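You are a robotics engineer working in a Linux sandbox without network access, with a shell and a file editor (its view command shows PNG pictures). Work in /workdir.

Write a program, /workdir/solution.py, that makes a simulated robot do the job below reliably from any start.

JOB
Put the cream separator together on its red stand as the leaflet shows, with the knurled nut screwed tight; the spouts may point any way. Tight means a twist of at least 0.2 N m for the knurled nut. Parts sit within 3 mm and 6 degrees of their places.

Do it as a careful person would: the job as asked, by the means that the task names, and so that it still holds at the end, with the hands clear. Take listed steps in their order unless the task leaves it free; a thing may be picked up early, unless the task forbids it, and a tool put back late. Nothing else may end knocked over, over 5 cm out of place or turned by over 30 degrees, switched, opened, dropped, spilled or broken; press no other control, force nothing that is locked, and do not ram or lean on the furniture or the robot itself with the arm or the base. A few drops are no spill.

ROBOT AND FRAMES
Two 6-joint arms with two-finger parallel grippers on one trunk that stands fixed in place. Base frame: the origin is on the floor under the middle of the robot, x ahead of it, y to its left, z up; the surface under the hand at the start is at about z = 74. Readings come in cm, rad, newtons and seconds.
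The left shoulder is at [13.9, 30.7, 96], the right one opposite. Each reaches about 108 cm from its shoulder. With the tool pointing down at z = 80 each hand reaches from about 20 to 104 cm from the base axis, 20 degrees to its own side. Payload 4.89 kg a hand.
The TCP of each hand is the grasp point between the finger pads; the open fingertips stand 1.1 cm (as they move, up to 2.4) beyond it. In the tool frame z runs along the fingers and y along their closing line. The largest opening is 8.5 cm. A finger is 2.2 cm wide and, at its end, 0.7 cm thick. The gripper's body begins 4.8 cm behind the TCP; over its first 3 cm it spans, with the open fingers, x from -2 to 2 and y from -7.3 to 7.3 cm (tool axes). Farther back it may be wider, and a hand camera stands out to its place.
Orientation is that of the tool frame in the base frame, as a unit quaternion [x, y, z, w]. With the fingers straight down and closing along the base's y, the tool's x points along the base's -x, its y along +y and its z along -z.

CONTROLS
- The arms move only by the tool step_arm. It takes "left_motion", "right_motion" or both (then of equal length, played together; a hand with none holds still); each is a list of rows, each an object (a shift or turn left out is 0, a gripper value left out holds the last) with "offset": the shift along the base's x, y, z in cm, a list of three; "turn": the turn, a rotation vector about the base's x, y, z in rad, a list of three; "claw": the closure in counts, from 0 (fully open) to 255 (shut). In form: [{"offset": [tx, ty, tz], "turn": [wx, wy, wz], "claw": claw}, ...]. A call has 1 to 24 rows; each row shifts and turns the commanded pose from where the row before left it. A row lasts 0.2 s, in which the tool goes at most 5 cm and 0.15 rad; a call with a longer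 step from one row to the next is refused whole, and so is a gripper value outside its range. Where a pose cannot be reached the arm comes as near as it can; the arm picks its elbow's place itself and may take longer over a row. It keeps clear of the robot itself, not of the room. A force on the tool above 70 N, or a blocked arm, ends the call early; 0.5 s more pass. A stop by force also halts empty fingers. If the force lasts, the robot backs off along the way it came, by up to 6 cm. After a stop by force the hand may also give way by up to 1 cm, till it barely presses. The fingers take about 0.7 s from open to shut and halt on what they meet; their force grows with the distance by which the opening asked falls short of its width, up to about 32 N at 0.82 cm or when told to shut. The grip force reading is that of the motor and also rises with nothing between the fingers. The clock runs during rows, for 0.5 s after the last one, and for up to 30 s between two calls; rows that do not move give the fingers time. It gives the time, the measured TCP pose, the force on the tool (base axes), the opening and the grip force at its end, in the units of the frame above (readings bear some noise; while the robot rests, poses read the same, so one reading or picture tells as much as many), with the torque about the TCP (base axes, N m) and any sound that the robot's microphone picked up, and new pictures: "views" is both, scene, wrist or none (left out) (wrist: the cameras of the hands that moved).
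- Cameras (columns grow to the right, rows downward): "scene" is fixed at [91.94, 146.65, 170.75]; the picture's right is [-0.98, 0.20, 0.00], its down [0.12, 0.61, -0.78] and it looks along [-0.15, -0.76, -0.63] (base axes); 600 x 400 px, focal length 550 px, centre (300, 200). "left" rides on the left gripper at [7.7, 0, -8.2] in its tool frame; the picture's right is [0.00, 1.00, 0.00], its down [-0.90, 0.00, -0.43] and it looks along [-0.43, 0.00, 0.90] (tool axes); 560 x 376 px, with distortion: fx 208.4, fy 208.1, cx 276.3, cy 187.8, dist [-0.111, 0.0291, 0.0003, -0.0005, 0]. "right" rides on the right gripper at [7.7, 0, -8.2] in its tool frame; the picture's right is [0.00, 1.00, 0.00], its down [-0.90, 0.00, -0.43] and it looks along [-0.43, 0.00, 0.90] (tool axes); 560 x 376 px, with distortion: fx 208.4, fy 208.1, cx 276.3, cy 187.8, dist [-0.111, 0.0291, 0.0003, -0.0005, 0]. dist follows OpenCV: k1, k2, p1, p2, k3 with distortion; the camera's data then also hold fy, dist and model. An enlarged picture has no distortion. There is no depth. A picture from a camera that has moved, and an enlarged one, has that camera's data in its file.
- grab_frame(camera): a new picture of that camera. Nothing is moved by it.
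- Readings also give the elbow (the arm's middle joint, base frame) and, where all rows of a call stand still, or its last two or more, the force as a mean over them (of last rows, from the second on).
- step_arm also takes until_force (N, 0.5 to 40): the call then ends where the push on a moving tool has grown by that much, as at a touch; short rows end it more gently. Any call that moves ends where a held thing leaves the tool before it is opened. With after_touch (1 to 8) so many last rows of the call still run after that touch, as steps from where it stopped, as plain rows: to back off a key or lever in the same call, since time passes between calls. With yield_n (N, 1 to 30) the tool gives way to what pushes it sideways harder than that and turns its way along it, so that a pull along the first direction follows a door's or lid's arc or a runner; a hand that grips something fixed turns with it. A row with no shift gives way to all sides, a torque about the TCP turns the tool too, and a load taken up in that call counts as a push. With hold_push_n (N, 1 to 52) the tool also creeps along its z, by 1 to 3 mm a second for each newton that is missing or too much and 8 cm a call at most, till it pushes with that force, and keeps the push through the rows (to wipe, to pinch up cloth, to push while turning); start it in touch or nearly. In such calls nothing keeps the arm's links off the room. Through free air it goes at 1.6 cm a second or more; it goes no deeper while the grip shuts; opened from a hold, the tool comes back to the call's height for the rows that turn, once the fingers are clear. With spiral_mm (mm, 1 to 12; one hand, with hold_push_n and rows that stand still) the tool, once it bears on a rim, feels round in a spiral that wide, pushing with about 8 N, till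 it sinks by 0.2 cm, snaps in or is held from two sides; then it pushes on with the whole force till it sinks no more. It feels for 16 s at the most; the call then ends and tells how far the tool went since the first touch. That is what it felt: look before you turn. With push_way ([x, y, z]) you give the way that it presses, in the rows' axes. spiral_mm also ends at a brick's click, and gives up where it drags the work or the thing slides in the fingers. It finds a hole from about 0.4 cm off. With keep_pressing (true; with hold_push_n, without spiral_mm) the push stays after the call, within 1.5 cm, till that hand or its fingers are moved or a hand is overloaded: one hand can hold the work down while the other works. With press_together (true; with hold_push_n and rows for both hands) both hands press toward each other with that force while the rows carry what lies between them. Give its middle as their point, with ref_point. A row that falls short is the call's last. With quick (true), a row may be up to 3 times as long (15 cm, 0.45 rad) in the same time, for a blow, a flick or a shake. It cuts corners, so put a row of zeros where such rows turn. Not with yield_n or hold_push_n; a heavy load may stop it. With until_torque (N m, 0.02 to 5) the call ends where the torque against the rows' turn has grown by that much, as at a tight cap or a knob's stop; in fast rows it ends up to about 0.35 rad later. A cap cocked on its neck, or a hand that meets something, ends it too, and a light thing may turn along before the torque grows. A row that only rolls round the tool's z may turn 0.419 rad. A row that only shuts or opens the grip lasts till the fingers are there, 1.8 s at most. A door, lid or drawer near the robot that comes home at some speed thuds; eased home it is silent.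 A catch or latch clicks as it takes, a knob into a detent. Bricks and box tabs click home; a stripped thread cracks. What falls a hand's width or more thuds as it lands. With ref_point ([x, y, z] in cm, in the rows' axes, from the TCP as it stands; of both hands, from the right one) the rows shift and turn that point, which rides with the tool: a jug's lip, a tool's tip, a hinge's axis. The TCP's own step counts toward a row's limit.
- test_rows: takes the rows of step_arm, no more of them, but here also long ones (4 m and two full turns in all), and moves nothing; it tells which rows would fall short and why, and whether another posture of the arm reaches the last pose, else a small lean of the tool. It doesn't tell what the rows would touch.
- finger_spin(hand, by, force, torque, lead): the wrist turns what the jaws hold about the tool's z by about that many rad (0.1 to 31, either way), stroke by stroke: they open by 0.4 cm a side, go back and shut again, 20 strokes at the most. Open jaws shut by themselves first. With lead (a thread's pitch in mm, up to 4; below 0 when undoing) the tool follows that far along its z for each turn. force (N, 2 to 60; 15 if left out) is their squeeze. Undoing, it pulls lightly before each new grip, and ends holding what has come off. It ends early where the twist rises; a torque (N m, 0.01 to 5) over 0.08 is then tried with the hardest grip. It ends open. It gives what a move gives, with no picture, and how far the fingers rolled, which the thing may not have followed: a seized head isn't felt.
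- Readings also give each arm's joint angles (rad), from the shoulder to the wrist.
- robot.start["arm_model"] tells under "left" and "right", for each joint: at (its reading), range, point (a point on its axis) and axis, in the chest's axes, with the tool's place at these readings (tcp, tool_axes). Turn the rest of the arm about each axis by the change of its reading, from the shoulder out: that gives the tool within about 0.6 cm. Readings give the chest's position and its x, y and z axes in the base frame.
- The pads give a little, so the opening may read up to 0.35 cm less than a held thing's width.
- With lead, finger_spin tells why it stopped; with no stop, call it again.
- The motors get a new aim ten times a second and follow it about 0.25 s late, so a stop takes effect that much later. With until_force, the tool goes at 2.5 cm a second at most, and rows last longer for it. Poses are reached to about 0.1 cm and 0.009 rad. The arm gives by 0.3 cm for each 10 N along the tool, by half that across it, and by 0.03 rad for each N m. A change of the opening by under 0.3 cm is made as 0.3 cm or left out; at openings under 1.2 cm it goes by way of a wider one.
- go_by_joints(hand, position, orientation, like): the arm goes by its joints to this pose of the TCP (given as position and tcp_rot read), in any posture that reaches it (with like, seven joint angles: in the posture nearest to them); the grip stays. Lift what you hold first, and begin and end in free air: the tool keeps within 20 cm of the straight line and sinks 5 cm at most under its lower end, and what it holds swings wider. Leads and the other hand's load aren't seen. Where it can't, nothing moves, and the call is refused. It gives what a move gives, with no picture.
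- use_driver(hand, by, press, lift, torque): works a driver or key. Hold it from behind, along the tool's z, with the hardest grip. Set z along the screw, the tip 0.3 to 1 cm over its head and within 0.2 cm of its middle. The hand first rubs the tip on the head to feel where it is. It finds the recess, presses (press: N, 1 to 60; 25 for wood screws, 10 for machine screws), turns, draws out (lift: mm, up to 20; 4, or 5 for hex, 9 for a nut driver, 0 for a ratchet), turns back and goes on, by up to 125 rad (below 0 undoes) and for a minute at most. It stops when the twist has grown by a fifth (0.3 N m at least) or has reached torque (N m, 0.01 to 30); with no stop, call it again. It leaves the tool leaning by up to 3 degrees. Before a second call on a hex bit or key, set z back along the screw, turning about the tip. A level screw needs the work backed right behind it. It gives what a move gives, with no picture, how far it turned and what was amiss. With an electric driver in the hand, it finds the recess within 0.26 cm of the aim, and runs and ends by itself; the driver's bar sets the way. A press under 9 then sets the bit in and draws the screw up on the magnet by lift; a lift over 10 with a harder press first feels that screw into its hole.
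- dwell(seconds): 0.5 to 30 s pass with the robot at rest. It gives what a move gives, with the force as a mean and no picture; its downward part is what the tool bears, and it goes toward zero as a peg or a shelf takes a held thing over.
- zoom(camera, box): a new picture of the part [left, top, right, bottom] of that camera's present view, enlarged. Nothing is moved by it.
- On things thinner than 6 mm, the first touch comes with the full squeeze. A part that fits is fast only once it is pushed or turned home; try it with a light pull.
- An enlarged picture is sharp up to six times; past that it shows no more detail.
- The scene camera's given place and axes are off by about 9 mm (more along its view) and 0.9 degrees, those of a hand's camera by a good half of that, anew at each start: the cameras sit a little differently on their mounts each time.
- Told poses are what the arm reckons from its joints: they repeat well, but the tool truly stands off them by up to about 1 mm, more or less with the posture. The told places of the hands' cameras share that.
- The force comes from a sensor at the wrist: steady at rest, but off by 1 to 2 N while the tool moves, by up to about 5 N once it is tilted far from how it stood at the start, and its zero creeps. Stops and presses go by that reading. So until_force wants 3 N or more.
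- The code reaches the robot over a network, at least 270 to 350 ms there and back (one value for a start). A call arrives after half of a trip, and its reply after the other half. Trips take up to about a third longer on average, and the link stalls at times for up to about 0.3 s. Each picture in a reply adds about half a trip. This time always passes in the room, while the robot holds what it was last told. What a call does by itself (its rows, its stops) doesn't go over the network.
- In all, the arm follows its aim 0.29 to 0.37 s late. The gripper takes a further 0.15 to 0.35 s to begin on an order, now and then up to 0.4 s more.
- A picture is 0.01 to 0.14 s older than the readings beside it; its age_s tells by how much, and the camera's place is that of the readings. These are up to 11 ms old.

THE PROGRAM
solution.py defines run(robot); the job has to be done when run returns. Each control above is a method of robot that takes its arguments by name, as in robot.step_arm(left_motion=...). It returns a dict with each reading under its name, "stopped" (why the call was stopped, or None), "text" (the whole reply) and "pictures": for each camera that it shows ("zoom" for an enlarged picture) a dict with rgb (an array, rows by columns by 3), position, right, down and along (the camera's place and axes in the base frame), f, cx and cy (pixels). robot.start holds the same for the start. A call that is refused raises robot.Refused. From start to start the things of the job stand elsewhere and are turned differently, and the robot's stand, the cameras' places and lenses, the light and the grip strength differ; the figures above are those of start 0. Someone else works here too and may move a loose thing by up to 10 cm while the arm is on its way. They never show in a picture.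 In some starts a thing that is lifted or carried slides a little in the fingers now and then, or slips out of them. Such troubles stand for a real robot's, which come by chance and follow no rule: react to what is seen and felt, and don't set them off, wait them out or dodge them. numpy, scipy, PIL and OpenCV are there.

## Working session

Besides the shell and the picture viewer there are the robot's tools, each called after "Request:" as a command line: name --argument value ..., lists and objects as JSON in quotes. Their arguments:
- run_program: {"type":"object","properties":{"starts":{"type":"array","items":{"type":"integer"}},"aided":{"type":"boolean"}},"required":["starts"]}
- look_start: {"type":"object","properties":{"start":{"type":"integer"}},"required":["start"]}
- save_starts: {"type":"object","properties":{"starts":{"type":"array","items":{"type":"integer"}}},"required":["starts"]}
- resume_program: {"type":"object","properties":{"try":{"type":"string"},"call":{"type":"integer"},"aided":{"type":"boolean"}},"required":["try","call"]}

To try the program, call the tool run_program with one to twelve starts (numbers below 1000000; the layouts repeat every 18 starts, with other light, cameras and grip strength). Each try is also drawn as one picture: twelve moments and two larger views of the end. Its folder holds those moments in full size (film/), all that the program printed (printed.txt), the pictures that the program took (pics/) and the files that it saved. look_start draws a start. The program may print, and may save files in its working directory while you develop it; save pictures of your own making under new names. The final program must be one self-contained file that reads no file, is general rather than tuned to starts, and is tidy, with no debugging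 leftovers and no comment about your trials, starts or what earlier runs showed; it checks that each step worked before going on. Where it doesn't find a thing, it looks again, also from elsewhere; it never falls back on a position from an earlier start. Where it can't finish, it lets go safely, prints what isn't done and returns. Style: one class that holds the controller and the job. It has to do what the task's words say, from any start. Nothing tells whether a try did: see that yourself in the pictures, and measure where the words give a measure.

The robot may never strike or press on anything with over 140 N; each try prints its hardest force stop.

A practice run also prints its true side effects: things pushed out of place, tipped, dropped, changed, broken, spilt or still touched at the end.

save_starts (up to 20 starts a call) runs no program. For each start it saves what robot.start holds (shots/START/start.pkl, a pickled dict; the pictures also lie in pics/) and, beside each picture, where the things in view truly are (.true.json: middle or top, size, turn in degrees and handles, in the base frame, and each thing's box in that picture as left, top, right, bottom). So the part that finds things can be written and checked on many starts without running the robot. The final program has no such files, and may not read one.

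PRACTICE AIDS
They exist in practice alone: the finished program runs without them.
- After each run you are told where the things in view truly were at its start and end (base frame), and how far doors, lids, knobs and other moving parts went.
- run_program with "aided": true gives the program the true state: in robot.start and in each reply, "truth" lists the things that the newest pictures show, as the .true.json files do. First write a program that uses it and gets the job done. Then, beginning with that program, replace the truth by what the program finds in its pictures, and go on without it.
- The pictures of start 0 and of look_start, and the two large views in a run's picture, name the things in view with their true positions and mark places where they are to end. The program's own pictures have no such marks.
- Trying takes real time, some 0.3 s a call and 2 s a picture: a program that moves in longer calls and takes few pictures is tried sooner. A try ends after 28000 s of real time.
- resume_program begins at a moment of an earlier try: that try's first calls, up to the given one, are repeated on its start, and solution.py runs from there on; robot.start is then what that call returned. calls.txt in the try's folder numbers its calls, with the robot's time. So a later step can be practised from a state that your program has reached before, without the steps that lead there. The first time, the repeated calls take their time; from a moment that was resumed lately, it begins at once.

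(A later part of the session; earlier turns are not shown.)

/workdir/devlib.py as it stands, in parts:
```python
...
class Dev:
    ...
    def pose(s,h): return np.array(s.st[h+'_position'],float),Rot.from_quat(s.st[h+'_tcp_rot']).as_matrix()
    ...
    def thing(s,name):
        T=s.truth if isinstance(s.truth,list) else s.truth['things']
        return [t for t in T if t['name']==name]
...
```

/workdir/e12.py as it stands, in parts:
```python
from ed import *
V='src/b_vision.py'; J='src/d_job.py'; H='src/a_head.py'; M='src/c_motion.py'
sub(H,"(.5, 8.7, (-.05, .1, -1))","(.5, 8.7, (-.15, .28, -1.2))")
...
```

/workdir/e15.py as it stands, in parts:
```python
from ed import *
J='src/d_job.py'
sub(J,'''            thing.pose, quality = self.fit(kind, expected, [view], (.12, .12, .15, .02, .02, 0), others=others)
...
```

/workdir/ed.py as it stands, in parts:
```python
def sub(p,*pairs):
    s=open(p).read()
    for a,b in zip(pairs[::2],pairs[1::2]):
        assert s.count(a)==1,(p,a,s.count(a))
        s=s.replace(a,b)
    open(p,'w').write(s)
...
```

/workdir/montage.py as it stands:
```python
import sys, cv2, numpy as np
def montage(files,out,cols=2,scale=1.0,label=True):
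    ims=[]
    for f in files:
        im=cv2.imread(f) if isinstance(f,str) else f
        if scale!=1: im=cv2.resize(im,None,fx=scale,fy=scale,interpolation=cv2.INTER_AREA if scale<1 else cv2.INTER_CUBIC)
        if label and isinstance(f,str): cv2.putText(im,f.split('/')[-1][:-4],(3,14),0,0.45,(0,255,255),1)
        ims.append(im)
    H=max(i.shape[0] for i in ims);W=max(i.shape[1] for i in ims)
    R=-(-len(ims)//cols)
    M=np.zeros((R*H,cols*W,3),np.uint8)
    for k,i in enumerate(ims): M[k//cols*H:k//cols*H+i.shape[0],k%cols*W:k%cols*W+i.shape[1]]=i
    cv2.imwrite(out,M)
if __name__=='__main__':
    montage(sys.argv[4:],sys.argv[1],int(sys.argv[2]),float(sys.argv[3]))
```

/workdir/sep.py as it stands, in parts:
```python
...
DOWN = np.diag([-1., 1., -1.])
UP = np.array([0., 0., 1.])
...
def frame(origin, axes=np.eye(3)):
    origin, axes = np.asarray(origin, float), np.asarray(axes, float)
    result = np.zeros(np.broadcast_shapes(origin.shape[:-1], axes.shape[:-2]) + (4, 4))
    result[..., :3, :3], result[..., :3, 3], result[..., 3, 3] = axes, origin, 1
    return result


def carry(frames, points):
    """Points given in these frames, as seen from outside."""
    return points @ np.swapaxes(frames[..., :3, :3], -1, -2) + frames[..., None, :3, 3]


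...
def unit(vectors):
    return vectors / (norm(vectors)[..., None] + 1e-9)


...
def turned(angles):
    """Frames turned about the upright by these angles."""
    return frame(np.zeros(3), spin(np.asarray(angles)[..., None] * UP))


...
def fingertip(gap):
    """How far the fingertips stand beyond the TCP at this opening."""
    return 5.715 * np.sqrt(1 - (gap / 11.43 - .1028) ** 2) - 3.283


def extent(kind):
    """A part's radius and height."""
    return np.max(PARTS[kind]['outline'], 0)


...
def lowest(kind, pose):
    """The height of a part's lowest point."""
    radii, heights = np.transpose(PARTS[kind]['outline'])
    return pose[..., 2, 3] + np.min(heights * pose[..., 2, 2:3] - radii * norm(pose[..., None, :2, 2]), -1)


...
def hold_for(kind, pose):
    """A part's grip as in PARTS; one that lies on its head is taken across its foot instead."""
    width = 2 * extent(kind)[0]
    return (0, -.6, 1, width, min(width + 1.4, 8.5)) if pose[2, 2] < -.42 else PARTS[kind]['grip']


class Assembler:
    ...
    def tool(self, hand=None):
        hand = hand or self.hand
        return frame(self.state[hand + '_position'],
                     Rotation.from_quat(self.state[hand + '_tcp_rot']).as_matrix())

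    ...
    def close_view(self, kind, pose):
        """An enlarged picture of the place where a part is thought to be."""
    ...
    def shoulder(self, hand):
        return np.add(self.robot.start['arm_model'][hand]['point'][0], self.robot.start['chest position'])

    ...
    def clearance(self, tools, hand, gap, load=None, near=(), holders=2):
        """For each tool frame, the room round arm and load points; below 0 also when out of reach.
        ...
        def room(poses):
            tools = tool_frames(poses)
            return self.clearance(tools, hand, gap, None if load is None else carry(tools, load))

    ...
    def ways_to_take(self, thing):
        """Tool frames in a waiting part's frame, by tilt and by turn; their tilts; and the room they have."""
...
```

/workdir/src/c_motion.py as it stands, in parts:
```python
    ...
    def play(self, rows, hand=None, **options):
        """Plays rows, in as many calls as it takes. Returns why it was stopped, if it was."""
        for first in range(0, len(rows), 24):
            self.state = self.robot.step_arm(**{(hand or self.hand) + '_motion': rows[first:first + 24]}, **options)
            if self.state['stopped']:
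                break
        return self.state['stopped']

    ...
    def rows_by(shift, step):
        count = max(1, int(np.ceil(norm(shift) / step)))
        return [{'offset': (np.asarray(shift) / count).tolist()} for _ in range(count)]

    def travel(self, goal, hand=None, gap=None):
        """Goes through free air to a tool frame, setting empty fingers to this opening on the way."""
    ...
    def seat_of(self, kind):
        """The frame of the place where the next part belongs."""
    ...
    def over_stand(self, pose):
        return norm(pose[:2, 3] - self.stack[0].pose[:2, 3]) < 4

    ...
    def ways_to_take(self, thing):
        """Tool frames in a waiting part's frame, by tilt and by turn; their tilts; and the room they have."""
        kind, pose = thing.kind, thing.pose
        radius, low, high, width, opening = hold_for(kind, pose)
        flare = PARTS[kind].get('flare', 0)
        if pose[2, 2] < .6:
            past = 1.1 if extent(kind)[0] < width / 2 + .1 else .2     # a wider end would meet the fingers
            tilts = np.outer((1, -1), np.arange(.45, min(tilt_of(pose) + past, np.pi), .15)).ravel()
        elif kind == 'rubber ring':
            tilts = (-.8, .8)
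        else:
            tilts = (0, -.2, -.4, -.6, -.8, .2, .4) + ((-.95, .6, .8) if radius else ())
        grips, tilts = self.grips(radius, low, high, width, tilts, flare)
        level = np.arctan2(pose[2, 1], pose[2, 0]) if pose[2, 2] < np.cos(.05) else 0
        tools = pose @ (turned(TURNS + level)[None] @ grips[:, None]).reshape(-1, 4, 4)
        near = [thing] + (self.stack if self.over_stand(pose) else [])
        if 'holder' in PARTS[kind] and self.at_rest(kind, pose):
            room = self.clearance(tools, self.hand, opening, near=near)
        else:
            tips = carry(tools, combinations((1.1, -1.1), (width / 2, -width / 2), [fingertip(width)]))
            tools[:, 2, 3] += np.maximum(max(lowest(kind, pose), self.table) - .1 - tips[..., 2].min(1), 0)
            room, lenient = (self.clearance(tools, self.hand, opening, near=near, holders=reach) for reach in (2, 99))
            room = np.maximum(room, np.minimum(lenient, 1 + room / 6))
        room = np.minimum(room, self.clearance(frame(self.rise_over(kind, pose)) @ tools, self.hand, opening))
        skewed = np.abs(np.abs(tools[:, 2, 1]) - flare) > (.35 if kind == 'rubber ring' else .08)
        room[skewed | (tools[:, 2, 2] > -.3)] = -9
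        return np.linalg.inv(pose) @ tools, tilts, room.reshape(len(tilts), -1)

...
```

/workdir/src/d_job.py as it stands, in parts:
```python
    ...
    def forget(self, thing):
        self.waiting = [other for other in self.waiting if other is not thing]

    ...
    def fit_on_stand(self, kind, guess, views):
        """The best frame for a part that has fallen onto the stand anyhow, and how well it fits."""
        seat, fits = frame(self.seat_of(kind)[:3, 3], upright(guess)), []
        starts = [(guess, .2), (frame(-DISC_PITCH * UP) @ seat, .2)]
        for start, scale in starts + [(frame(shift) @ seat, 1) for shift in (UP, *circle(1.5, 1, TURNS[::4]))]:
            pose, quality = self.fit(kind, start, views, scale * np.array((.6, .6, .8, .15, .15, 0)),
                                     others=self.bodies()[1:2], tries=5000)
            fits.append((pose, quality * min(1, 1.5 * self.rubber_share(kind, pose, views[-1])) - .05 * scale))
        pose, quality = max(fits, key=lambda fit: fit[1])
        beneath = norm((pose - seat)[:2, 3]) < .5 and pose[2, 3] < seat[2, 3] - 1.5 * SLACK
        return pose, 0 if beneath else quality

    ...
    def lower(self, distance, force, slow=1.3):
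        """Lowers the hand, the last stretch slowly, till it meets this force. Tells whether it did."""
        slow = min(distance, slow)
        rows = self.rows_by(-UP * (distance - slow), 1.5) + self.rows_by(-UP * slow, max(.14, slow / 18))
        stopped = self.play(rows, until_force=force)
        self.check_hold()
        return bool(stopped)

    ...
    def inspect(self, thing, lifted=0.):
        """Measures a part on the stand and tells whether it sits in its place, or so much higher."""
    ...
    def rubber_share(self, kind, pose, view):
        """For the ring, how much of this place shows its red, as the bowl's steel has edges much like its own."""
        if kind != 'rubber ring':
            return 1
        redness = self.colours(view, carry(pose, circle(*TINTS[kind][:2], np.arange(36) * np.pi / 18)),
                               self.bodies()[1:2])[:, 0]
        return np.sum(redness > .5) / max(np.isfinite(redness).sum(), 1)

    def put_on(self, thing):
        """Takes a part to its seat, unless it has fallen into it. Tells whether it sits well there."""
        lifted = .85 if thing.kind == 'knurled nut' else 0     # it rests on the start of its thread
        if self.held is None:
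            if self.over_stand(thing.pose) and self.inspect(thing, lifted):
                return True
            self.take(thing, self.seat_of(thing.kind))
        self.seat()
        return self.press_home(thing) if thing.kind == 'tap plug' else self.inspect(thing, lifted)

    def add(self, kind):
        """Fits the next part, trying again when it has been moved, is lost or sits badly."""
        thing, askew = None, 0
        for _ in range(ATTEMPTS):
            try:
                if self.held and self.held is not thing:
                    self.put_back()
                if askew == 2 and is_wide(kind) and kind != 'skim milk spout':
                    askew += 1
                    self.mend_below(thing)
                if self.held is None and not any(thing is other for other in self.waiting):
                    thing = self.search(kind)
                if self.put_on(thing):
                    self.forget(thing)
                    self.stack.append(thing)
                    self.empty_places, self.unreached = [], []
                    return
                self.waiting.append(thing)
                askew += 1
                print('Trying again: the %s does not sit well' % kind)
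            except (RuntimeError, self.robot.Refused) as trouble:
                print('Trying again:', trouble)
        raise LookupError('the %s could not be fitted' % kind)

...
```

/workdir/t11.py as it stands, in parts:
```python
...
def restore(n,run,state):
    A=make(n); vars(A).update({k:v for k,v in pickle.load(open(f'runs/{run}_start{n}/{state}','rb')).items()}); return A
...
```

Request:
run_program --starts '[122,129,123,126,1,6]' --aided true

```text
start 122: the program ran to its end; ended at 698 s after 296 calls; force stops 0; side effects: none; picture: runs/033_start122/film.png
truly, at the start (base frame, cm): bowl bottom middle [57.6, 36.3, 78.6], turned -111.0 degrees; rubber ring middle [58.4, 6.0, 76.1], turned -131.0 degrees; skimming disc middle [42.1, 22.5, 77.5], turned -131.0 degrees; skimming disc middle [36.5, 16.0, 77.5], turned -131.0 degrees; skimming disc middle [31.0, 9.6, 77.5], turned -131.0 degrees; skimming disc middle [48.5, 16.9, 77.5], turned -131.0 degrees; skimming disc middle [42.9, 10.5, 77.5], turned -131.0 degrees; necked disc middle [37.4, 4.0, 78.2], turned -131.0 degrees; bowl hood middle [61.8, 20.3, 77.6], turned -151.0 degrees; skim milk spout middle [110.1, 42.4, 77.5], turned -153.0 degrees; cream spout middle [85.3, 42.8, 75.6], turned 43.0 degrees; float chamber middle [77.4, 55.9, 76.3], turned -124.0 degrees; float middle [66.3, 45.2, 75.4], turned -114.0 degrees; milk tank middle [93.2, 66.1, 77.9], turned -133.0 degrees; tap plug middle [59.2, -7.2, 79.5], turned -140.0 degrees; knurled nut middle [43.2, -7.6, 74.6], turned -124.0 degrees
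truly, at the end (base frame, cm): bowl bottom middle [69.6, 32.8, 87.1], turned -127.0 degrees; bowl hood middle [69.6, 32.8, 86.8], turned -152.0 degrees; skim milk spout middle [67.0, 31.7, 85.6], turned -154.0 degrees; cream spout middle [70.9, 35.0, 90.1], turned 57.0 degrees; float chamber middle [69.6, 33.0, 93.4], turned -124.0 degrees; float middle [69.7, 33.3, 94.0], turned -113.0 degrees; milk tank middle [69.6, 33.0, 99.0], turned -130.0 degrees; tap plug middle [69.6, 33.0, 101.1], turned -140.0 degrees; knurled nut middle [69.6, 32.8, 91.0], turned -127.0 degrees
Trying again: the bowl hood is not where it was
The separator is put together.

start 129: the program ran to its end; ended at 145 s after 67 calls; force stops 0; side effects: none; picture: runs/033_start129/film.png
truly, at the start (base frame, cm): bowl bottom middle [60.6, -14.4, 78.6], turned -174.0 degrees; rubber ring middle [46.9, -34.3, 76.1], turned 175.0 degrees; skimming disc middle [48.5, -14.4, 77.5], turned 174.0 degrees; skimming disc middle [40.1, -13.5, 77.5], turned 174.0 degrees; skimming disc middle [31.6, -12.7, 77.5], turned 174.0 degrees; skimming disc middle [47.7, -22.8, 77.5], turned 174.0 degrees; skimming disc middle [39.3, -22.0, 77.5], turned 174.0 degrees; necked disc middle [30.8, -21.2, 78.2], turned 174.0 degrees; bowl hood middle [59.8, -34.0, 77.6], turned -157.0 degrees; skim milk spout middle [109.6, -50.7, 77.5], turned 176.0 degrees; cream spout middle [91.8, -32.7, 75.6], turned 7.0 degrees; float chamber middle [93.4, -14.8, 76.3], turned -174.0 degrees; float middle [77.4, -16.2, 75.4], turned -147.0 degrees; milk tank middle [111.6, -21.3, 77.9], turned 176.0 degrees; tap plug middle [33.9, -40.8, 79.5], turned -158.0 degrees; knurled nut middle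 [39.8, -51.5, 74.6], turned 150.0 degrees
truly, at the end (base frame, cm): bowl bottom middle [72.5, -26.0, 87.1], turned -173.0 degrees; rubber ring middle [72.5, -26.1, 83.1], turned -152.0 degrees; skimming disc middle [48.5, -14.4, 77.5], turned 174.0 degrees; skimming disc middle [40.1, -13.5, 77.5], turned 174.0 degrees; skimming disc middle [31.6, -12.7, 77.5], turned 174.0 degrees; skimming disc middle [47.7, -22.8, 77.5], turned 174.0 degrees; skimming disc middle [39.3, -22.0, 77.5], turned 174.0 degrees; necked disc middle [30.8, -21.2, 78.2], turned 174.0 degrees; bowl hood middle [72.4, -26.0, 86.8], turned -158.0 degrees; skim milk spout middle [109.6, -50.7, 77.5], turned 176.0 degrees; cream spout middle [91.8, -32.7, 75.6], turned 7.0 degrees; float chamber middle [93.4, -14.8, 76.3], turned -174.0 degrees; float middle [77.4, -16.2, 75.4], turned -147.0 degrees; milk tank middle [111.6, -21.3, 77.9], turned 176.0 degrees; tap plug middle [33.9, -40.8, 79.5], turned -158.0 degrees; knurled nut middle [39.8, -51.5, 74.6], turned 150.0 degrees
The separator is put together.

start 123: the program ran to its end; ended at 131 s after 62 calls; force stops 0; side effects: none; picture: runs/033_start123/film.png
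truly, at the start (base frame, cm): bowl bottom middle [48.2, 30.4, 78.6], turned -140.0 degrees; rubber ring middle [57.7, 6.0, 76.1], turned -135.0 degrees; skimming disc middle [42.6, 19.5, 77.5], turned -137.0 degrees; skimming disc middle [36.4, 13.7, 77.5], turned -137.0 degrees; skimming disc middle [30.2, 7.9, 77.5], turned -137.0 degrees; skimming disc middle [48.4, 13.4, 77.5], turned -137.0 degrees; skimming disc middle [42.2, 7.5, 77.5], turned -137.0 degrees; necked disc middle [36.0, 1.7, 78.2], turned -137.0 degrees; bowl hood middle [64.9, 20.2, 77.6], turned -171.0 degrees; skim milk spout middle [107.6, 42.9, 77.5], turned -139.0 degrees; cream spout middle [85.8, 43.6, 75.6], turned 66.0 degrees; float chamber middle [77.4, 58.2, 76.3], turned -131.0 degrees; float middle [57.4, 37.1, 75.4], turned -166.0 degrees; milk tank middle [95.2, 65.0, 77.9], turned -138.0 degrees; tap plug middle [53.9, -6.5, 79.5], turned -132.0 degrees; knurled nut middle [57.9, -11.2, 74.6], turned -169.0 degrees
truly, at the end (base frame, cm): bowl bottom middle [69.7, 32.8, 87.1], turned -148.0 degrees; rubber ring middle [69.6, 32.8, 83.0], turned -137.0 degrees; skimming disc middle [42.6, 19.5, 77.5], turned -137.0 degrees; skimming disc middle [36.4, 13.7, 77.5], turned -137.0 degrees; skimming disc middle [30.2, 7.9, 77.5], turned -137.0 degrees; skimming disc middle [48.4, 13.4, 77.5], turned -137.0 degrees; skimming disc middle [42.2, 7.5, 77.5], turned -137.0 degrees; necked disc middle [36.0, 1.7, 78.2], turned -137.0 degrees; bowl hood middle [64.9, 20.2, 77.6], turned -171.0 degrees; skim milk spout middle [107.6, 42.9, 77.5], turned -139.0 degrees; cream spout middle [85.8, 43.6, 75.6], turned 66.0 degrees; float chamber middle [77.4, 58.2, 76.3], turned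 -131.0 degrees; float middle [57.4, 37.1, 75.4], turned -166.0 degrees; milk tank middle [95.2, 65.0, 77.9], turned -138.0 degrees; tap plug middle [53.9, -6.5, 79.5], turned -132.0 degrees; knurled nut middle [57.9, -11.2, 74.6], turned -169.0 degrees
Trying again: the bowl bottom slipped from the fingers
The separator is put together.

start 126: the program ran to its end; ended at 74 s after 37 calls; force stops 0; side effects: none; picture: runs/033_start126/film.png
truly, at the start (base frame, cm): bowl bottom middle [57.4, 40.1, 78.6], turned -145.0 degrees; rubber ring middle [61.5, 5.4, 76.1], turned -134.0 degrees; skimming disc middle [42.2, 26.6, 77.5], turned -135.0 degrees; skimming disc middle [36.2, 20.6, 77.5], turned -135.0 degrees; skimming disc middle [30.2, 14.5, 77.5], turned -135.0 degrees; skimming disc middle [48.2, 20.7, 77.5], turned -135.0 degrees; skimming disc middle [42.2, 14.6, 77.5], turned -135.0 degrees; necked disc middle [36.3, 8.6, 78.2], turned -135.0 degrees; bowl hood middle [62.9, 21.2, 77.6], turned -120.0 degrees; skim milk spout middle [108.9, 44.1, 77.5], turned -140.0 degrees; cream spout middle [85.5, 40.4, 75.6], turned 42.0 degrees; float chamber middle [77.0, 56.8, 76.3], turned -142.0 degrees; float middle [66.0, 44.8, 75.4], turned -146.0 degrees; milk tank middle [90.5, 67.5, 77.9], turned -135.0 degrees; tap plug middle [49.9, 0.2, 79.5], turned -109.0 degrees; knurled nut middle [59.0, -7.2, 74.6], turned -169.0 degrees
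truly, at the end (base frame, cm): bowl bottom middle [69.7, 32.9, 87.1], turned -145.0 degrees; rubber ring middle [61.5, 5.4, 76.1], turned -134.0 degrees; skimming disc middle [42.2, 26.6, 77.5], turned -135.0 degrees; skimming disc middle [36.2, 20.6, 77.5], turned -135.0 degrees; skimming disc middle [30.2, 14.5, 77.5], turned -135.0 degrees; skimming disc middle [48.2, 20.7, 77.5], turned -135.0 degrees; skimming disc middle [42.2, 14.6, 77.5], turned -135.0 degrees; necked disc middle [36.3, 8.6, 78.2], turned -135.0 degrees; bowl hood middle [62.9, 21.2, 77.6], turned -120.0 degrees; skim milk spout middle [108.9, 44.1, 77.5], turned -140.0 degrees; cream spout middle [85.5, 40.4, 75.6], turned 42.0 degrees; float chamber middle [77.0, 56.8, 76.3], turned -142.0 degrees; float middle [66.0, 44.8, 75.4], turned -146.0 degrees; milk tank middle [90.5, 67.5, 77.9], turned -135.0 degrees; tap plug middle [49.9, 0.2, 79.5], turned -109.0 degrees; knurled nut middle [59.0, -7.2, 74.6], turned -169.0 degrees
The separator is put together.

start 1: the program ran to its end; ended at 1178 s after 519 calls; force stops 0; side effects: none; picture: runs/033_start1/film.png
truly, at the start (base frame, cm): bowl bottom middle [54.4, 38.6, 78.6], turned -129.0 degrees; rubber ring middle [62.0, 2.9, 76.1], turned -128.0 degrees; skimming disc middle [41.3, 22.7, 77.5], turned -127.0 degrees; skimming disc middle [36.1, 15.9, 77.5], turned -127.0 degrees; skimming disc middle [31.0, 9.1, 77.5], turned -127.0 degrees; skimming disc middle [48.0, 17.5, 77.5], turned -127.0 degrees; skimming disc middle [42.9, 10.8, 77.5], turned -127.0 degrees; necked disc middle [37.7, 4.0, 78.2], turned -127.0 degrees; bowl hood middle [59.3, 27.3, 77.6], turned -137.0 degrees; skim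 milk spout middle [109.8, 44.3, 77.5], turned -156.0 degrees; cream spout middle [87.6, 45.2, 75.6], turned 45.0 degrees; float chamber middle [74.0, 53.7, 76.3], turned -120.0 degrees; float middle [65.7, 43.9, 75.4], turned -132.0 degrees; milk tank middle [91.7, 67.3, 77.9], turned -135.0 degrees; tap plug middle [54.5, -3.7, 79.5], turned -99.0 degrees; knurled nut middle [63.7, -13.8, 74.6], turned -97.0 degrees
truly, at the end (base frame, cm): bowl bottom middle [69.7, 32.9, 87.1], turned -134.0 degrees; rubber ring middle [69.7, 33.0, 83.0], turned -123.0 degrees; skimming disc middle [90.8, 34.1, 75.2], turned 2.0 degrees; skimming disc middle [36.1, 15.9, 77.5], turned -127.0 degrees; skimming disc middle [31.0, 9.1, 77.5], turned -127.0 degrees; skimming disc middle [69.6, 32.9, 85.0], turned -163.0 degrees; skimming disc middle [42.9, 10.8, 77.5], turned -127.0 degrees; necked disc middle [37.7, 4.0, 78.2], turned -127.0 degrees; bowl hood middle [59.3, 27.3, 77.6], turned -137.0 degrees; skim milk spout middle [109.8, 44.3, 77.5], turned -156.0 degrees; cream spout middle [87.6, 45.2, 75.6], turned 45.0 degrees; float chamber middle [74.0, 53.7, 76.3], turned -120.0 degrees; milk tank middle [91.7, 67.3, 77.9], turned -135.0 degrees; tap plug middle [54.5, -3.7, 79.5], turned -99.0 degrees; knurled nut middle [63.7, -13.8, 74.6], turned -97.0 degrees
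Trying again: the rubber ring slipped from the fingers
Trying again: the skimming disc slipped from the fingers
Trying again: the skimming disc slipped from the fingers
Trying again: the skimming disc is not where it was
Trying again: the skimming disc is out of reach
Trying again: the skimming disc is out of reach
Trying again: the skimming disc is out of reach
Trying again: the skimming disc is out of reach
Trying again: the skimming disc is out of reach
Trying again: the skimming disc is out of reach
Trying again: the skimming disc is out of reach
Trying again: the skimming disc is out of reach
Trying again: the skimming disc is out of reach
Trying again: the skimming disc is out of reach
Trying again: the skimming disc is out of reach
Trying again: the skimming disc is out of reach
Trying again: the skimming disc is out of reach
The separator is put together.

start 6: the program ran to its end; ended at 530 s after 246 calls; force stops 0; side effects: none; picture: runs/033_start6/film.png
truly, at the start (base frame, cm): bowl bottom middle [51.1, 33.6, 78.6], turned -164.0 degrees; rubber ring middle [66.1, 2.9, 76.1], turned -109.0 degrees; skimming disc middle [42.3, 21.5, 77.5], turned -135.0 degrees; skimming disc middle [36.3, 15.5, 77.5], turned -135.0 degrees; skimming disc middle [30.3, 9.4, 77.5], turned -135.0 degrees; skimming disc middle [48.3, 15.5, 77.5], turned -135.0 degrees; skimming disc middle [42.3, 9.5, 77.5], turned -135.0 degrees; necked disc middle [36.4, 3.4, 78.2], turned -135.0 degrees; bowl hood middle [60.5, 20.3, 77.6], turned -132.0 degrees; skim milk spout middle [108.4, 52.0, 77.5], turned -135.0 degrees; cream spout middle [83.1, 42.2, 75.6], turned 50.0 degrees; float chamber middle [76.4, 57.3, 76.3], turned -147.0 degrees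; float middle [63.8, 42.3, 75.4], turned -149.0 degrees; milk tank middle [93.7, 65.4, 77.9], turned -139.0 degrees; tap plug middle [52.8, 0.3, 79.5], turned -148.0 degrees; knurled nut middle [44.9, -9.7, 74.6], turned -99.0 degrees
truly, at the end (base frame, cm): bowl bottom middle [69.6, 32.9, 87.1], turned -164.0 degrees; rubber ring middle [70.1, 33.2, 83.4], turned -18.0 degrees; skimming disc middle [69.6, 32.9, 85.5], turned 61.0 degrees; skimming disc middle [36.3, 15.5, 77.5], turned -135.0 degrees; skimming disc middle [30.3, 9.4, 77.5], turned -135.0 degrees; skimming disc middle [69.7, 32.9, 85.0], turned -142.0 degrees; skimming disc middle [42.3, 9.5, 77.5], turned -135.0 degrees; necked disc middle [36.4, 3.4, 78.2], turned -135.0 degrees; bowl hood middle [60.5, 20.3, 77.6], turned -132.0 degrees; skim milk spout middle [108.4, 52.0, 77.5], turned -135.0 degrees; cream spout middle [83.1, 42.2, 75.6], turned 50.0 degrees; float chamber middle [76.4, 57.4, 76.3], turned -146.0 degrees; float middle [63.8, 42.3, 75.4], turned -149.0 degrees; milk tank middle [93.7, 65.4, 77.9], turned -139.0 degrees; tap plug middle [52.8, 0.3, 79.5], turned -148.0 degrees; knurled nut middle [44.9, -9.7, 74.6], turned -99.0 degrees
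Trying again: the rubber ring slipped from the fingers
Trying again: the fingers met something over the rubber ring
Trying again: the fingers met something over the rubber ring
Trying again: the rubber ring is not clearly seen
Trying again: the rubber ring is nowhere to be seen
Trying again: the skimming disc slipped from the fingers
Trying again: the fingers met something over the skimming disc
Trying again: the skimming disc slipped from the fingers
Trying again: the skimming disc is not where it was
The separator is put together.
```

```bash
cd /workdir; grep -A45 "ADD float$" runs/033_start122/log.txt | grep -v "recognise" | cut -c1-170 | head -22; grep -A40 "ADD tap plug" runs/033_start122/log.txt | cut -c1-170
```

```text
241   577 ADD float
241   577   grip float [66.25 44.99 77.88 -2.09 -0.    0.  ] direct True part tilt 0
244   588    fit float q0.76 [66.2  45.19 74.01] d [-0.05  0.19  0.01] tilt [ 0. -0.] TRUE [66.3 45.2] [74.0, 76.8] tilt 0 yaw -114.0
246   593    play l 4 force=8 [66.2  45.18 77.84] F -0.9 0.2 0.6 T -0.05 -0.13 0.01 gap 3.16 
247   594    play l 1 [66.2  45.19 77.84] F -0.5 0.1 0.7 T -0.01 -0.05 0.01 gap 1.36 
250   602    fit float q0.80 [69.48 32.85 97.71] d [-0.12 -0.13 -0.25] tilt [ 0.3 -1.3] TRUE [69.6 33.1] [97.9, 100.8] tilt 1 yaw -114.0
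250   602    fit float q0.78 [69.43 32.86 97.68] d [-0.17 -0.12  0.62] tilt [ 0.8 -0.2] TRUE [69.6 33.1] [97.9, 100.8] tilt 1 yaw -114.0
250   602    fit float q0.79 [69.49 32.85 97.71] d [-0.11 -0.13  0.2 ] tilt [ 0.1 -1.4] TRUE [69.6 33.1] [97.9, 100.8] tilt 1 yaw -114.0
250   602    fit float q0.64 [69.52 32.96 98.04] d [-0.09 -0.02 -0.52] tilt [-0.   0.1] TRUE [69.6 33.1] [97.9, 100.8] tilt 1 yaw -114.0
253   611    play l 14 force=5 [69.74 33.2  96.46] F -0.6 0.3 0.6 T -0.05 -0.08 0.02 gap 1.36 | STOP row 14 (left hand): the force on the tool ch
253   611   lowered True foot over table 18.38 seat 18.55
255   613    fit float q0.71 [69.55 33.11 92.32] d [ 0.02  0.14 -0.23] tilt [ 0.  -0.4] TRUE [69.7 33.3] [92.6, 95.4] tilt 0 yaw -113.0
255   613   inspect float True miss [ 0.02  0.14 -0.23]
255   613 ADD milk tank
255   613   grip milk tank [84.4  68.22 81.84 -1.83  0.17 -0.  ] direct True part tilt 0
257   617    fit milk tank q0.80 [93.07 66.04 73.92] d [-0.03  0.15 -0.08] tilt [0. 0.] TRUE [93.2 66.1] [74.0, 81.9] tilt 0 yaw -133.0
259   623    play l 5 force=8 [84.42 68.34 81.7 ] F -0.7 0.3 1.1 T -0.03 -0.08 -0.01 gap 2.37 
260   624    play l 1 [84.42 68.35 81.74] F 0.0 -0.4 1.7 T -0.01 -0.06 0.01 gap 0.32 
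263   632    fit milk tank q0.72 [69.36 33.12 97.98] d [-0.28  0.33 -0.19] tilt [0.2 0.4] TRUE [69.4 33.3] [98.0, 106.1] tilt 0 yaw -131.0
266   638    play l 12 force=5 [ 61.07  34.9  103.06] F -0.6 -0.2 -0.8 T 0.08 0.13 -0.01 gap 0.32 
266   638   lowered False foot over table 21.20 seat 21.08
269   643    fit milk tank q0.82 [69.44 32.94 94.98] d [-0.08  0.02 -0.1 ] tilt [-0.1 -0.1] TRUE [69.6 33. ] [95.1, 103.0] tilt 0 yaw -130.0
269   643 ADD tap plug
269   643   grip tap plug [58.93 -7.24 84.93 -1.83 -0.   -0.  ] direct True part tilt 0
271   647    fit tap plug q0.77 [59.06 -7.24 74.78] d [ 0.13 -0.01 -0.02] tilt [0. 0.] TRUE [59.2 -7.2] [74.8, 84.3] tilt 0 yaw -140.0
273   652    play l 4 force=8 [59.13 -7.19 84.9 ] F -0.3 -0.1 0.7 T 0.0 -0.05 0.0 gap 4.0 
274   654    play l 1 [59.13 -7.19 84.92] F -0.3 0.2 1.1 T -0.03 -0.01 0.0 gap 1.81 
278   663    fit tap plug q0.74 [ 69.43  33.11 105.32] d [ 0.05  0.09 -0.1 ] tilt [ 0.4 -0.3] TRUE [69.5 33.1] [105.4, 114.9] tilt 0 yaw -140.0
278   663    fit tap plug q0.76 [ 69.42  33.09 105.21] d [0.04 0.06 0.7 ] tilt [ 0.7 -0.3] TRUE [69.5 33.1] [105.4, 114.9] tilt 0 yaw -140.0
278   663    fit tap plug q0.75 [ 69.42  33.09 105.25] d [0.04 0.07 0.29] tilt [ 0.6 -0.3] TRUE [69.5 33.1] [105.4, 114.9] tilt 0 yaw -140.0
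278   663    fit tap plug q0.74 [ 69.42  33.1  105.33] d [ 0.04  0.08 -0.69] tilt [ 0.3 -0.2] TRUE [69.5 33.1] [105.4, 114.9] tilt 0 yaw -140.0
284   672   hover 6.3 [0.03 0.05 6.28] [ 69.54  33.07 112.79]
285   672    fit plug foot q0.37 [ 69.39  33.   102.58] d [-0.07 -0.01  0.  ] tilt [-0.2  0.1] TRUE [69.5 33.1] [102.6, 112.2] tilt 1 yaw -140.0
285   672    fit tube q0.59 [69.42 32.93 96.3 ] d [-0.01 -0.03 -0.  ] tilt [ 0. -0.] TRUE [69.6 33. ] [95.1, 103.0] tilt 0 yaw -130.0
286   674   hover 2.4 [-0.04  0.    2.43] [ 69.53  33.   108.94]
287   677    play l 10 force=4 [ 69.56  33.02 107.77] F -0.9 0.1 0.3 T -0.02 -0.12 0.01 gap 1.81 
287   677   lowered False foot over table 23.56 seat 22.30
288   680    play l 14 force=12 [ 69.61  33.01 107.2 ] F 0.3 -0.2 0.7 T -0.04 -0.08 0.0 gap 1.81 | STOP row 12 (left hand): the force on the tool ch
288   680   lowered True foot over table 22.99 seat 22.30
289   680    fit tap plug q0.82 [69.46 33.01 97.01] d [-0.06  0.08  0.02] tilt [0.6 0.2] TRUE [69.6 33. ] [97.1, 106.6] tilt 0 yaw -140.0
289   680    fit tap plug q0.82 [69.45 32.97 96.96] d [-0.06  0.04  0.87] tilt [0.5 0.2] TRUE [69.6 33. ] [97.1, 106.6] tilt 0 yaw -140.0
289   680    fit tap plug q0.82 [69.46 32.99 97.  ] d [-0.06  0.06  0.46] tilt [0.5 0.2] TRUE [69.6 33. ] [97.1, 106.6] tilt 0 yaw -140.0
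289   680    fit tap plug q0.82 [69.47 33.02 97.04] d [-0.05  0.08 -0.55] tilt [0.5 0.2] TRUE [69.6 33. ] [97.1, 106.6] tilt 0 yaw -140.0
292   690    play l 19 force=38 [ 69.61  32.84 108.13] F -1.4 -1.2 32.6 T -0.02 -0.02 0.01 gap 0.0 
294   692    fit tap plug q0.80 [69.45 32.97 96.23] d [ 0.02  0.01 -0.07] tilt [0.2 0.2] TRUE [69.6 33. ] [96.3, 105.8] tilt 0 yaw -140.0
294   692   inspect tap plug True miss [ 0.02  0.01 -0.07]
294   692 PRINT The separator is put together.
296   698 END
```

```bash
cd /workdir; grep -A110 "DROP AT GOAL rubber" runs/033_start6/log.txt | grep -v "rubber [01]\.\|recognise" | awk '!/fit rubber/ || /q0\.[6-9]/' | cut -c1-165 | head -50; grep -B3 -m1 -A3 "out of reach" runs/033_start1/log.txt | cut -c1-200; grep leaflet runs/033_start1/log.txt
```

```text
 47    98 DROP AT GOAL rubber ring (0, 0, 0)
 47    98 PRINT Trying again: the rubber ring slipped from the fingers
 49   100    fit rubber ring q0.64 [69.62 33.04 83.03] d [-0.14  0.02  0.08] tilt [-1.6  0.3] TRUE [70.1 33.3] [82.7, 84.1] tilt 6 yaw -18.0
 49   100   inspect rubber ring False miss [-0.14  0.02  0.08]
 49   100   grip rubber ring [71.12 36.48 85.31 -0.18 -0.03  0.8 ] direct True part tilt 2
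 51   103    fit rubber ring q0.80 [70.02 33.33 83.05] d [0.41 0.29 0.02] tilt [-1.6  0.3] TRUE [70.1 33.3] [82.7, 84.1] tilt 6 yaw -18.0
 51   103    fit rubber ring q0.78 [70.11 33.36 83.47] d [0.49 0.31 0.44] tilt [2.  1.3] TRUE [70.1 33.3] [82.7, 84.1] tilt 6 yaw -18.0
 51   103    fit rubber ring q0.79 [70.06 33.34 83.21] d [0.04 0.   0.16] tilt [-1.4  1. ] TRUE [70.1 33.3] [82.7, 84.1] tilt 6 yaw -18.0
 51   103    fit rubber ring q0.78 [70.15 33.36 83.79] d [ 0.39  0.34 -0.17] tilt [ 3.4 -1.6] TRUE [70.1 33.3] [82.7, 84.1] tilt 6 yaw -18.0
 51   103    fit rubber ring q0.78 [70.15 33.36 83.79] d [-1.11  0.34 -0.17] tilt [ 3.4 -1.5] TRUE [70.1 33.3] [82.7, 84.1] tilt 6 yaw -18.0
 51   103    fit rubber ring q0.82 [69.54 33.96 88.82] d [-0.96 -0.36  4.87] tilt [ -5. -15.] TRUE [70.1 33.3] [82.7, 84.1] tilt 6 yaw -18.0
 51   103    fit rubber ring q0.75 [70.01 33.41 84.59] d [1.76 0.39 0.63] tilt [ 8.4 10.8] TRUE [70.1 33.3] [82.7, 84.1] tilt 6 yaw -18.0
 51   103    fit rubber ring q0.76 [69.96 33.41 84.39] d [0.96 1.69 0.43] tilt [ 8.5 14.4] TRUE [70.1 33.3] [82.7, 84.1] tilt 6 yaw -18.0
 51   103    fit rubber ring q0.76 [70.06 33.35 84.77] d [-0.45  1.63  0.82] tilt [ 2.9 13.8] TRUE [70.1 33.3] [82.7, 84.1] tilt 6 yaw -18.0
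 51   103    heading rubber ring -114 yaw -18.0
 53   112    play l 9 force=8 [71.6  36.79 85.76] F -0.1 -0.1 1.9 T 0.03 -0.05 -0.11 gap 1.8 | STOP row 9 (left hand): the force on the tool cha
 54   114 PRINT Trying again: the fingers met something over the rubber ring
 56   117    fit rubber ring q0.95 [70.23 33.24 82.96] d [0.47 0.22 0.  ] tilt [-1.5  2.2] TRUE [70.1 33.2] [82.7, 84.1] tilt 6 yaw -17.0
 56   117   inspect rubber ring False miss [0.47 0.22 0.  ]
 56   117   grip rubber ring [69.91 36.96 85.11  0.36 -0.01  0.84] direct True part tilt 3
 58   120    fit rubber ring q0.71 [70.05 33.17 82.98] d [-0.18 -0.07  0.02] tilt [-1.5  2.2] TRUE [70.1 33.2] [82.7, 84.1] tilt 6 yaw -17.0
 58   120    fit rubber ring q0.71 [70.12 33.24 83.36] d [-0.11  0.    0.4 ] tilt [-0.2  4.6] TRUE [70.1 33.2] [82.7, 84.1] tilt 6 yaw -17.0
 58   120    fit rubber ring q0.73 [70.09 33.2  83.14] d [0.04 0.03 0.16] tilt [-2.1  2.8] TRUE [70.1 33.2] [82.7, 84.1] tilt 6 yaw -17.0
 58   120    fit rubber ring q0.69 [70.18 33.28 83.74] d [ 0.42  0.26 -0.22] tilt [3.1 3. ] TRUE [70.1 33.2] [82.7, 84.1] tilt 6 yaw -17.0
 58   120    fit rubber ring q0.69 [70.19 33.28 83.83] d [-1.06  0.27 -0.12] tilt [3.7 1.8] TRUE [70.1 33.2] [82.7, 84.1] tilt 6 yaw -17.0
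 58   120    fit rubber ring q0.69 [70.19 33.28 83.81] d [-0.32 -1.03 -0.15] tilt [3.5 2.1] TRUE [70.1 33.2] [82.7, 84.1] tilt 6 yaw -17.0
 58   120    fit rubber ring q0.70 [70.16 33.27 83.64] d [ 1.9   0.25 -0.32] tilt [2.4 3.3] TRUE [70.1 33.2] [82.7, 84.1] tilt 6 yaw -17.0
 58   120    fit rubber ring q0.70 [70.15 33.26 83.58] d [ 1.15  1.54 -0.38] tilt [2.  3.4] TRUE [70.1 33.2] [82.7, 84.1] tilt 6 yaw -17.0
 58   120    fit rubber ring q0.71 [70.17 33.27 83.74] d [-0.33  1.55 -0.22] tilt [3.  2.2] TRUE [70.1 33.2] [82.7, 84.1] tilt 6 yaw -17.0
 58   120    heading rubber ring -114 yaw -17.0
 60   129    play l 9 force=8 [69.8  37.02 85.78] F 0.0 0.0 2.8 T 0.1 -0.16 -0.1 gap 1.8 | STOP row 9 (left hand): the force on the tool cha
 61   132 PRINT Trying again: the fingers met something over the rubber ring
 63   135    fit rubber ring q0.93 [70.24 33.22 83.1 ] d [ 0.48  0.2  -0.86] tilt [-3.5  5.6] TRUE [70.1 33.2] [82.7, 84.1] tilt 6 yaw -17.0
 63   135   inspect rubber ring False miss [0.48 0.2  0.14]
 63   135   grip rubber ring [68.45 36.46 85.16  0.83  0.03  0.91] direct True part tilt 7
 65   139    fit rubber ring q0.68 [68.85 33.77 85.67] d [-0.16 -0.55  1.71] tilt [-1.3 12.7] TRUE [70.1 33.2] [82.7, 84.1] tilt 6 yaw -17.0
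 65   139    fit rubber ring q0.68 [68.6  33.27 84.61] d [0.35 0.25 0.66] tilt [ 7.6 -1.2] TRUE [70.1 33.2] [82.7, 84.1] tilt 6 yaw -17.0
 65   139    fit rubber ring q0.60 [69.4  32.89 84.24] d [0.4  1.17 0.28] tilt [ -2.6 -20.5] TRUE [70.1 33.2] [82.7, 84.1] tilt 6 yaw -17.0
 65   139    heading rubber ring -114 yaw -17.0
 65   139   grip rubber ring [67.17 36.79 88.11  0.95  0.18  0.95] direct True part tilt 13
 67   142    fit rubber ring q0.62 [69.78 33.3  84.54] d [ 0.77 -1.02  0.59] tilt [3.6 8.3] TRUE [70.1 33.2] [82.7, 84.1] tilt 6 yaw -17.0
 67   142    fit rubber ring q0.60 [69.96 33.18 85.33] d [1.7  0.16 1.38] tilt [ 7.4 -3.1] TRUE [70.1 33.2] [82.7, 84.1] tilt 6 yaw -17.0
 67   142    fit rubber ring q0.68 [69.27 32.49 85.4 ] d [0.26 0.77 1.45] tilt [ 5.5 -1.7] TRUE [70.1 33.2] [82.7, 84.1] tilt 6 yaw -17.0
 67   142    fit rubber ring q0.64 [69.96 32.53 84.13] d [-0.55  0.8   0.18] tilt [19.3 -2.3] TRUE [70.1 33.2] [82.7, 84.1] tilt 6 yaw -17.0
 67   142    heading rubber ring -114 yaw -17.0
 67   142   grip rubber ring [66.69 34.98 87.65  1.01  0.03  0.7 ] direct True part tilt 6
 69   146    fit rubber ring q0.65 [69.55 32.79 85.41] d [0.27 0.3  0.01] tilt [ 5.5 -1.7] TRUE [70.1 33.2] [82.7, 84.1] tilt 6 yaw -17.0
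 69   146    fit rubber ring q0.73 [70.14 33.26 84.99] d [ 0.87  0.77 -0.42] tilt [15.2 -1.8] TRUE [70.1 33.2] [82.7, 84.1] tilt 6 yaw -17.0
 69   146    fit rubber ring q0.79 [70.12 33.27 84.86] d [-0.02  0.02 -0.12] tilt [15.7 -0. ] TRUE [70.1 33.2] [82.7, 84.1] tilt 6 yaw -17.0
 69   146    fit rubber ring q0.90 [70.12 33.19 83.17] d [ 0.36  0.17 -0.79] tilt [-0.9  3.5] TRUE [70.1 33.2] [82.7, 84.1] tilt 6 yaw -17.0
112   216 recognise  MISSING ['skimming disc']
112   216 SUSPECTS skimming disc cpu 75 #0:0.58@89,35 #1:0.51@89,34 #2:0.33@87,34 #7:0.32@87,34 #8:0.32@88,35 #5:0.16@50,27 TRUE [90.8 34.1] [73.5, 76.8] tilt 170 yaw 2.0
121   257 FALLEN skimming disc [89.38 34.51] 3.2 [90.72 34.01 75.22] low 74.01 tilt 170 q 0.87 like 0.57 TRUE [90.8 34.1] [73.5, 76.8] tilt 170 yaw 2.0
121   257 PRINT Trying again: the skimming disc is out of reach
124   267 recognise  MISSING ['skimming disc']
127   270 recognise  MISSING ['skimming disc']
130   274 recognise  MISSING ['skimming disc']
  7     8 leaflet 1.78 [81.86 22.78] -135.8
 24    34 leaflet 2.22 [82.48 23.44] -135.8
```

```bash
cd /workdir; ls runs/033_start1/state* | head -8; cat > t63.py <<'E'
from t11 import *
import glob
f=sorted(glob.glob('runs/033_start1/state*_grip.pkl'))[0]; A=restore(1,'033',os.path.basename(f))
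A.state=dict(A.state); A.state['right_position']=A.shoulder('right')+(42,-7,19)
t=[t for t in A.waiting if t.pose[2,2]<.5][0]; print(t.kind,t.pose[:3,3],carry(np.linalg.inv(A.leaflet),t.pose[None,:3,3]))
t.hold=hold_for(t.kind,t.pose); g,tilts,room=A.ways_to_take(t); print(np.round(tilts,2)); print(room.max(1))
tools=t.pose@g; sk=np.abs(tools[:,2,1]); ok=(tools[:,2,2]<-.3)
r=A.clearance(tools,A.hand,7.2,near=[t],holders=99)
for lim in(.08,.2): 
    m=ok&(sk<lim); i=np.flatnonzero(m)[np.argmax(r[m])]; print(lim,r[i],tools[i,:3,1],tools[i,:3,2])
E
python3 t63.py; python3 montage.py tmp/a.png 2 1 $(ls runs/033_start1/pics/*.png | awk -F/ '{n=substr($NF,1,3)+0; if(n>=114&&n<=121)print}' | tail -4)
```

```text
runs/033_start1/state024_bowlbottom.pkl
runs/033_start1/state037_rubberring.pkl
runs/033_start1/state062_skimmingdisc.pkl
runs/033_start1/state073_skimmingdisc.pkl
runs/033_start1/state112_suspects.pkl
runs/033_start1/state121_fallen.pkl
runs/033_start1/state121_grip.pkl
runs/033_start1/state145_suspects.pkl
skimming disc [90.54 34.02 76.22] [[-13.16  -1.96   2.22]]
[ 0.45  0.6   0.75  0.9   1.05  1.2   1.35  1.5   1.65  1.8   1.95  2.1   2.25  2.4   2.55  2.7   2.85  3.   -0.45 -0.6  -0.75 -0.9  -1.05 -1.2  -1.35 -1.5  -1.65 -1.8  -1.95 -2.1  -2.25 -2.4  -2.55
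 -2.7  -2.85 -3.  ]
[-9.   -9.   -9.   -9.   -9.   -9.   -9.   -9.   -9.   -9.   -9.   -4.14 -2.54 -2.72 -0.91 -1.2  -0.99 -0.88 -9.   -9.   -9.   -9.   -9.   -9.   -9.   -9.   -9.   -9.   -9.   -5.04 -3.07 -2.72 -0.91
 -1.2  -2.06 -0.88]
0.08 -0.8840517675607564 [-0.31 -0.95 -0.04] [ 0.3  -0.05 -0.95]
0.2 0.8362060127909217 [-0.73 -0.67 -0.12] [ 0.51 -0.42 -0.75]
```

View /workdir/tmp/a.png

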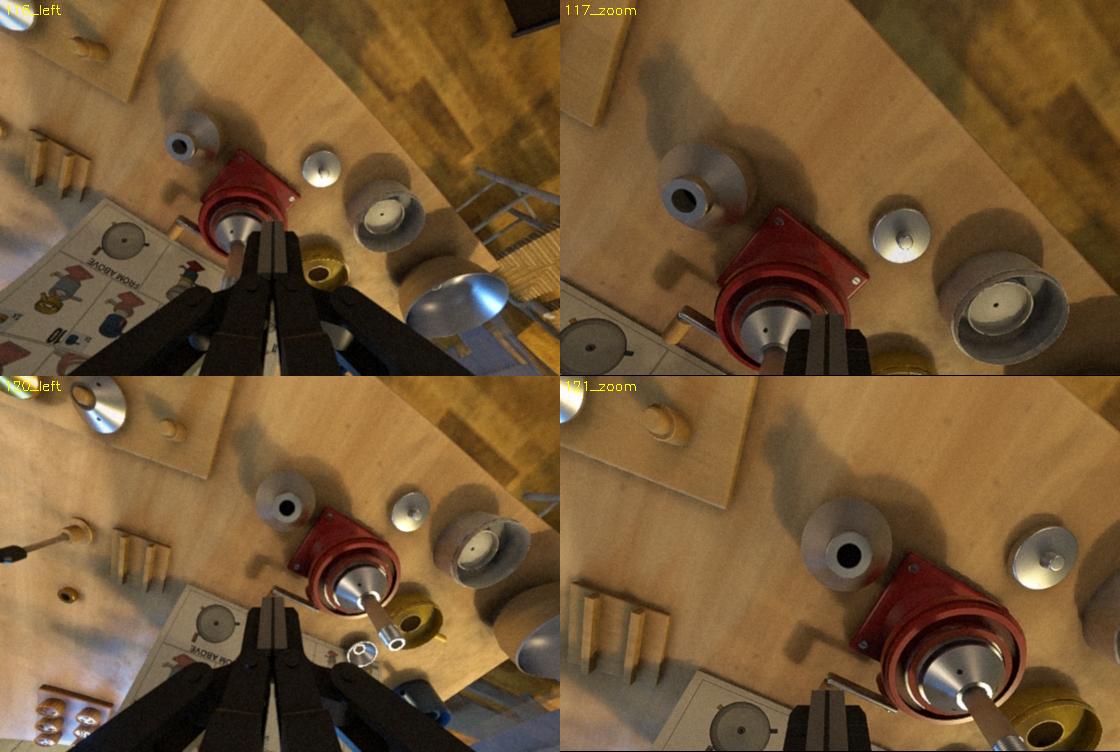

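```bash
cd /workdir; cat > e17.py <<'E'
from ed import *
J='src/d_job.py'
sub('src/c_motion.py','''        skewed = np.abs(np.abs(tools[:, 2, 1]) - flare) > (.35 if kind == 'rubber ring' else .08)
        room[skewed | (tools[:, 2, 2] > -.3)] = -9
''','''        skew = np.abs(np.abs(tools[:, 2, 1]) - flare) - (.35 if kind == 'rubber ring' else .08)
        room = np.where(skew > 0, np.minimum(room, .4), room)     # a closing line out of level is a last resort
        room[(skew > .12) | (tools[:, 2, 2] > -.3)] = -9
''')
sub(J,'''            fits.append((pose, quality * min(1, 1.5 * self.rubber_share(kind, pose, views[-1])) - .05 * scale))
''','''            afloat = kind == 'rubber ring' and lowest(kind, pose) > seat[2, 3] + .75
            weight = 0 if afloat else min(1, 1.5 * self.rubber_share(kind, pose, views[-1]))
            fits.append((pose, weight * quality - .05 * scale))
''',
'''            if self.over_stand(thing.pose) and self.inspect(thing, lifted):
                return True
''','''            if self.over_stand(thing.pose):
                if self.inspect(thing, lifted):
                    return True
                if thing.kind == 'rubber ring' and self.centre_ring(thing):
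                    return self.inspect(thing)
''',
'''    def put_on(self, thing):
''','''    def centre_ring(self, ring):
        """Pushes a ring that has caught on the bowl's step to the middle. Tells whether it lay there."""
        seat = self.seat_of(ring.kind)
        pose, quality = self.fit_on_stand(ring.kind, ring.pose, [self.close_view(ring.kind, seat)])
        if quality < .5:
            return False
        offset = (pose - seat)[:3, 3] * (1, 1, 0)
        out = unit(offset)
        end = frame(seat[:3, 3] + out * (extent(ring.kind)[0] + 1.05) + UP * fingertip(0))
        tools = end @ turned(np.arctan2(out[1], out[0]) + np.array([0, np.pi])) @ frame(np.zeros(3), DOWN)
        start = frame(offset + .6 * out) @ tools[np.argmax(self.clearance(tools, self.hand, 0, near=[*self.stack, ring]))]
        self.travel(frame(10 * UP) @ start, gap=0)
        if self.play(self.rows_by(start[:3, 3] + UP - self.tool()[:3, 3], 1.5) + self.rows_by(-UP, .14), until_force=4):
            self.play(self.rows_by(.1 * UP, .1))
        if self.tool()[2, 3] < start[2, 3] + .3:
            self.play(self.rows_by((end - self.tool())[:3, 3] * (1, 1, 0), .12), until_force=5)
        self.play(self.rows_by(.5 * out, .25) + self.rows_by(10 * UP, 2.5))
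        return True

    def put_on(self, thing):
''',
'''                if self.put_on(thing):
                    self.forget(thing)
''','''                sits_well = self.put_on(thing)
                self.forget(thing)
                if sits_well:
''')
sub(J,'''        start = frame(offset + .6 * out) @ tools[np.argmax(self.clearance(tools, self.hand, 0, near=[*self.stack, ring]))]
''','''        room = self.clearance(tools, self.hand, 0, near=self.stack + [ring])
        start = frame(offset + .6 * out) @ tools[np.argmax(room)]
''','''        if self.play(self.rows_by(start[:3, 3] + UP - self.tool()[:3, 3], 1.5) + self.rows_by(-UP, .14), until_force=4):
''','''        if self.lower(self.tool()[2, 3] - start[2, 3], 4):
''')
E
python3 e17.py; cat > plan.py <<'E'
RESUME = None
SLACKS = {}
ATTEMPTS = 4
def tweak(which, d):
    d.only = ['bowl bottom', 'rubber ring']; d.go_on = True
    d.drops = {'rubber ring': [{6: (0, 0, 0), 3: (1.8, .5, 0), 9: (-.7, 1.6, 0)}[which]]}
E
./build.sh; awk 'length>120{print FILENAME": "FNR}' src/*.py; python3 t63.py | tail -4; python3 mock.py 0 | cut -c1-100
```

```text
[-9.   -9.   -9.   -9.   -9.   -9.   -9.   -9.   -9.   -9.   -2.49 -2.15 -0.97  0.21  0.4   0.4   0.4   0.4  -9.   -9.   -9.   -9.   -9.   -9.   -9.   -9.   -9.   -9.   -4.39 -2.44 -1.65 -1.41 -0.51
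  0.28  0.4   0.4 ]
0.08 -0.8840517675607564 [-0.31 -0.95 -0.04] [ 0.3  -0.05 -0.95]
0.2 0.8362060127909217 [-0.73 -0.67 -0.12] [ 0.51 -0.42 -0.75]
The separator is put together.
0 t=583 calls=169 cpu=8 bowl bot y-0.7 t-0.0 r6.8|rubber r y-2.3 t-0.8 r3.2|skimming y0.0 t-0.0 r3.9
```

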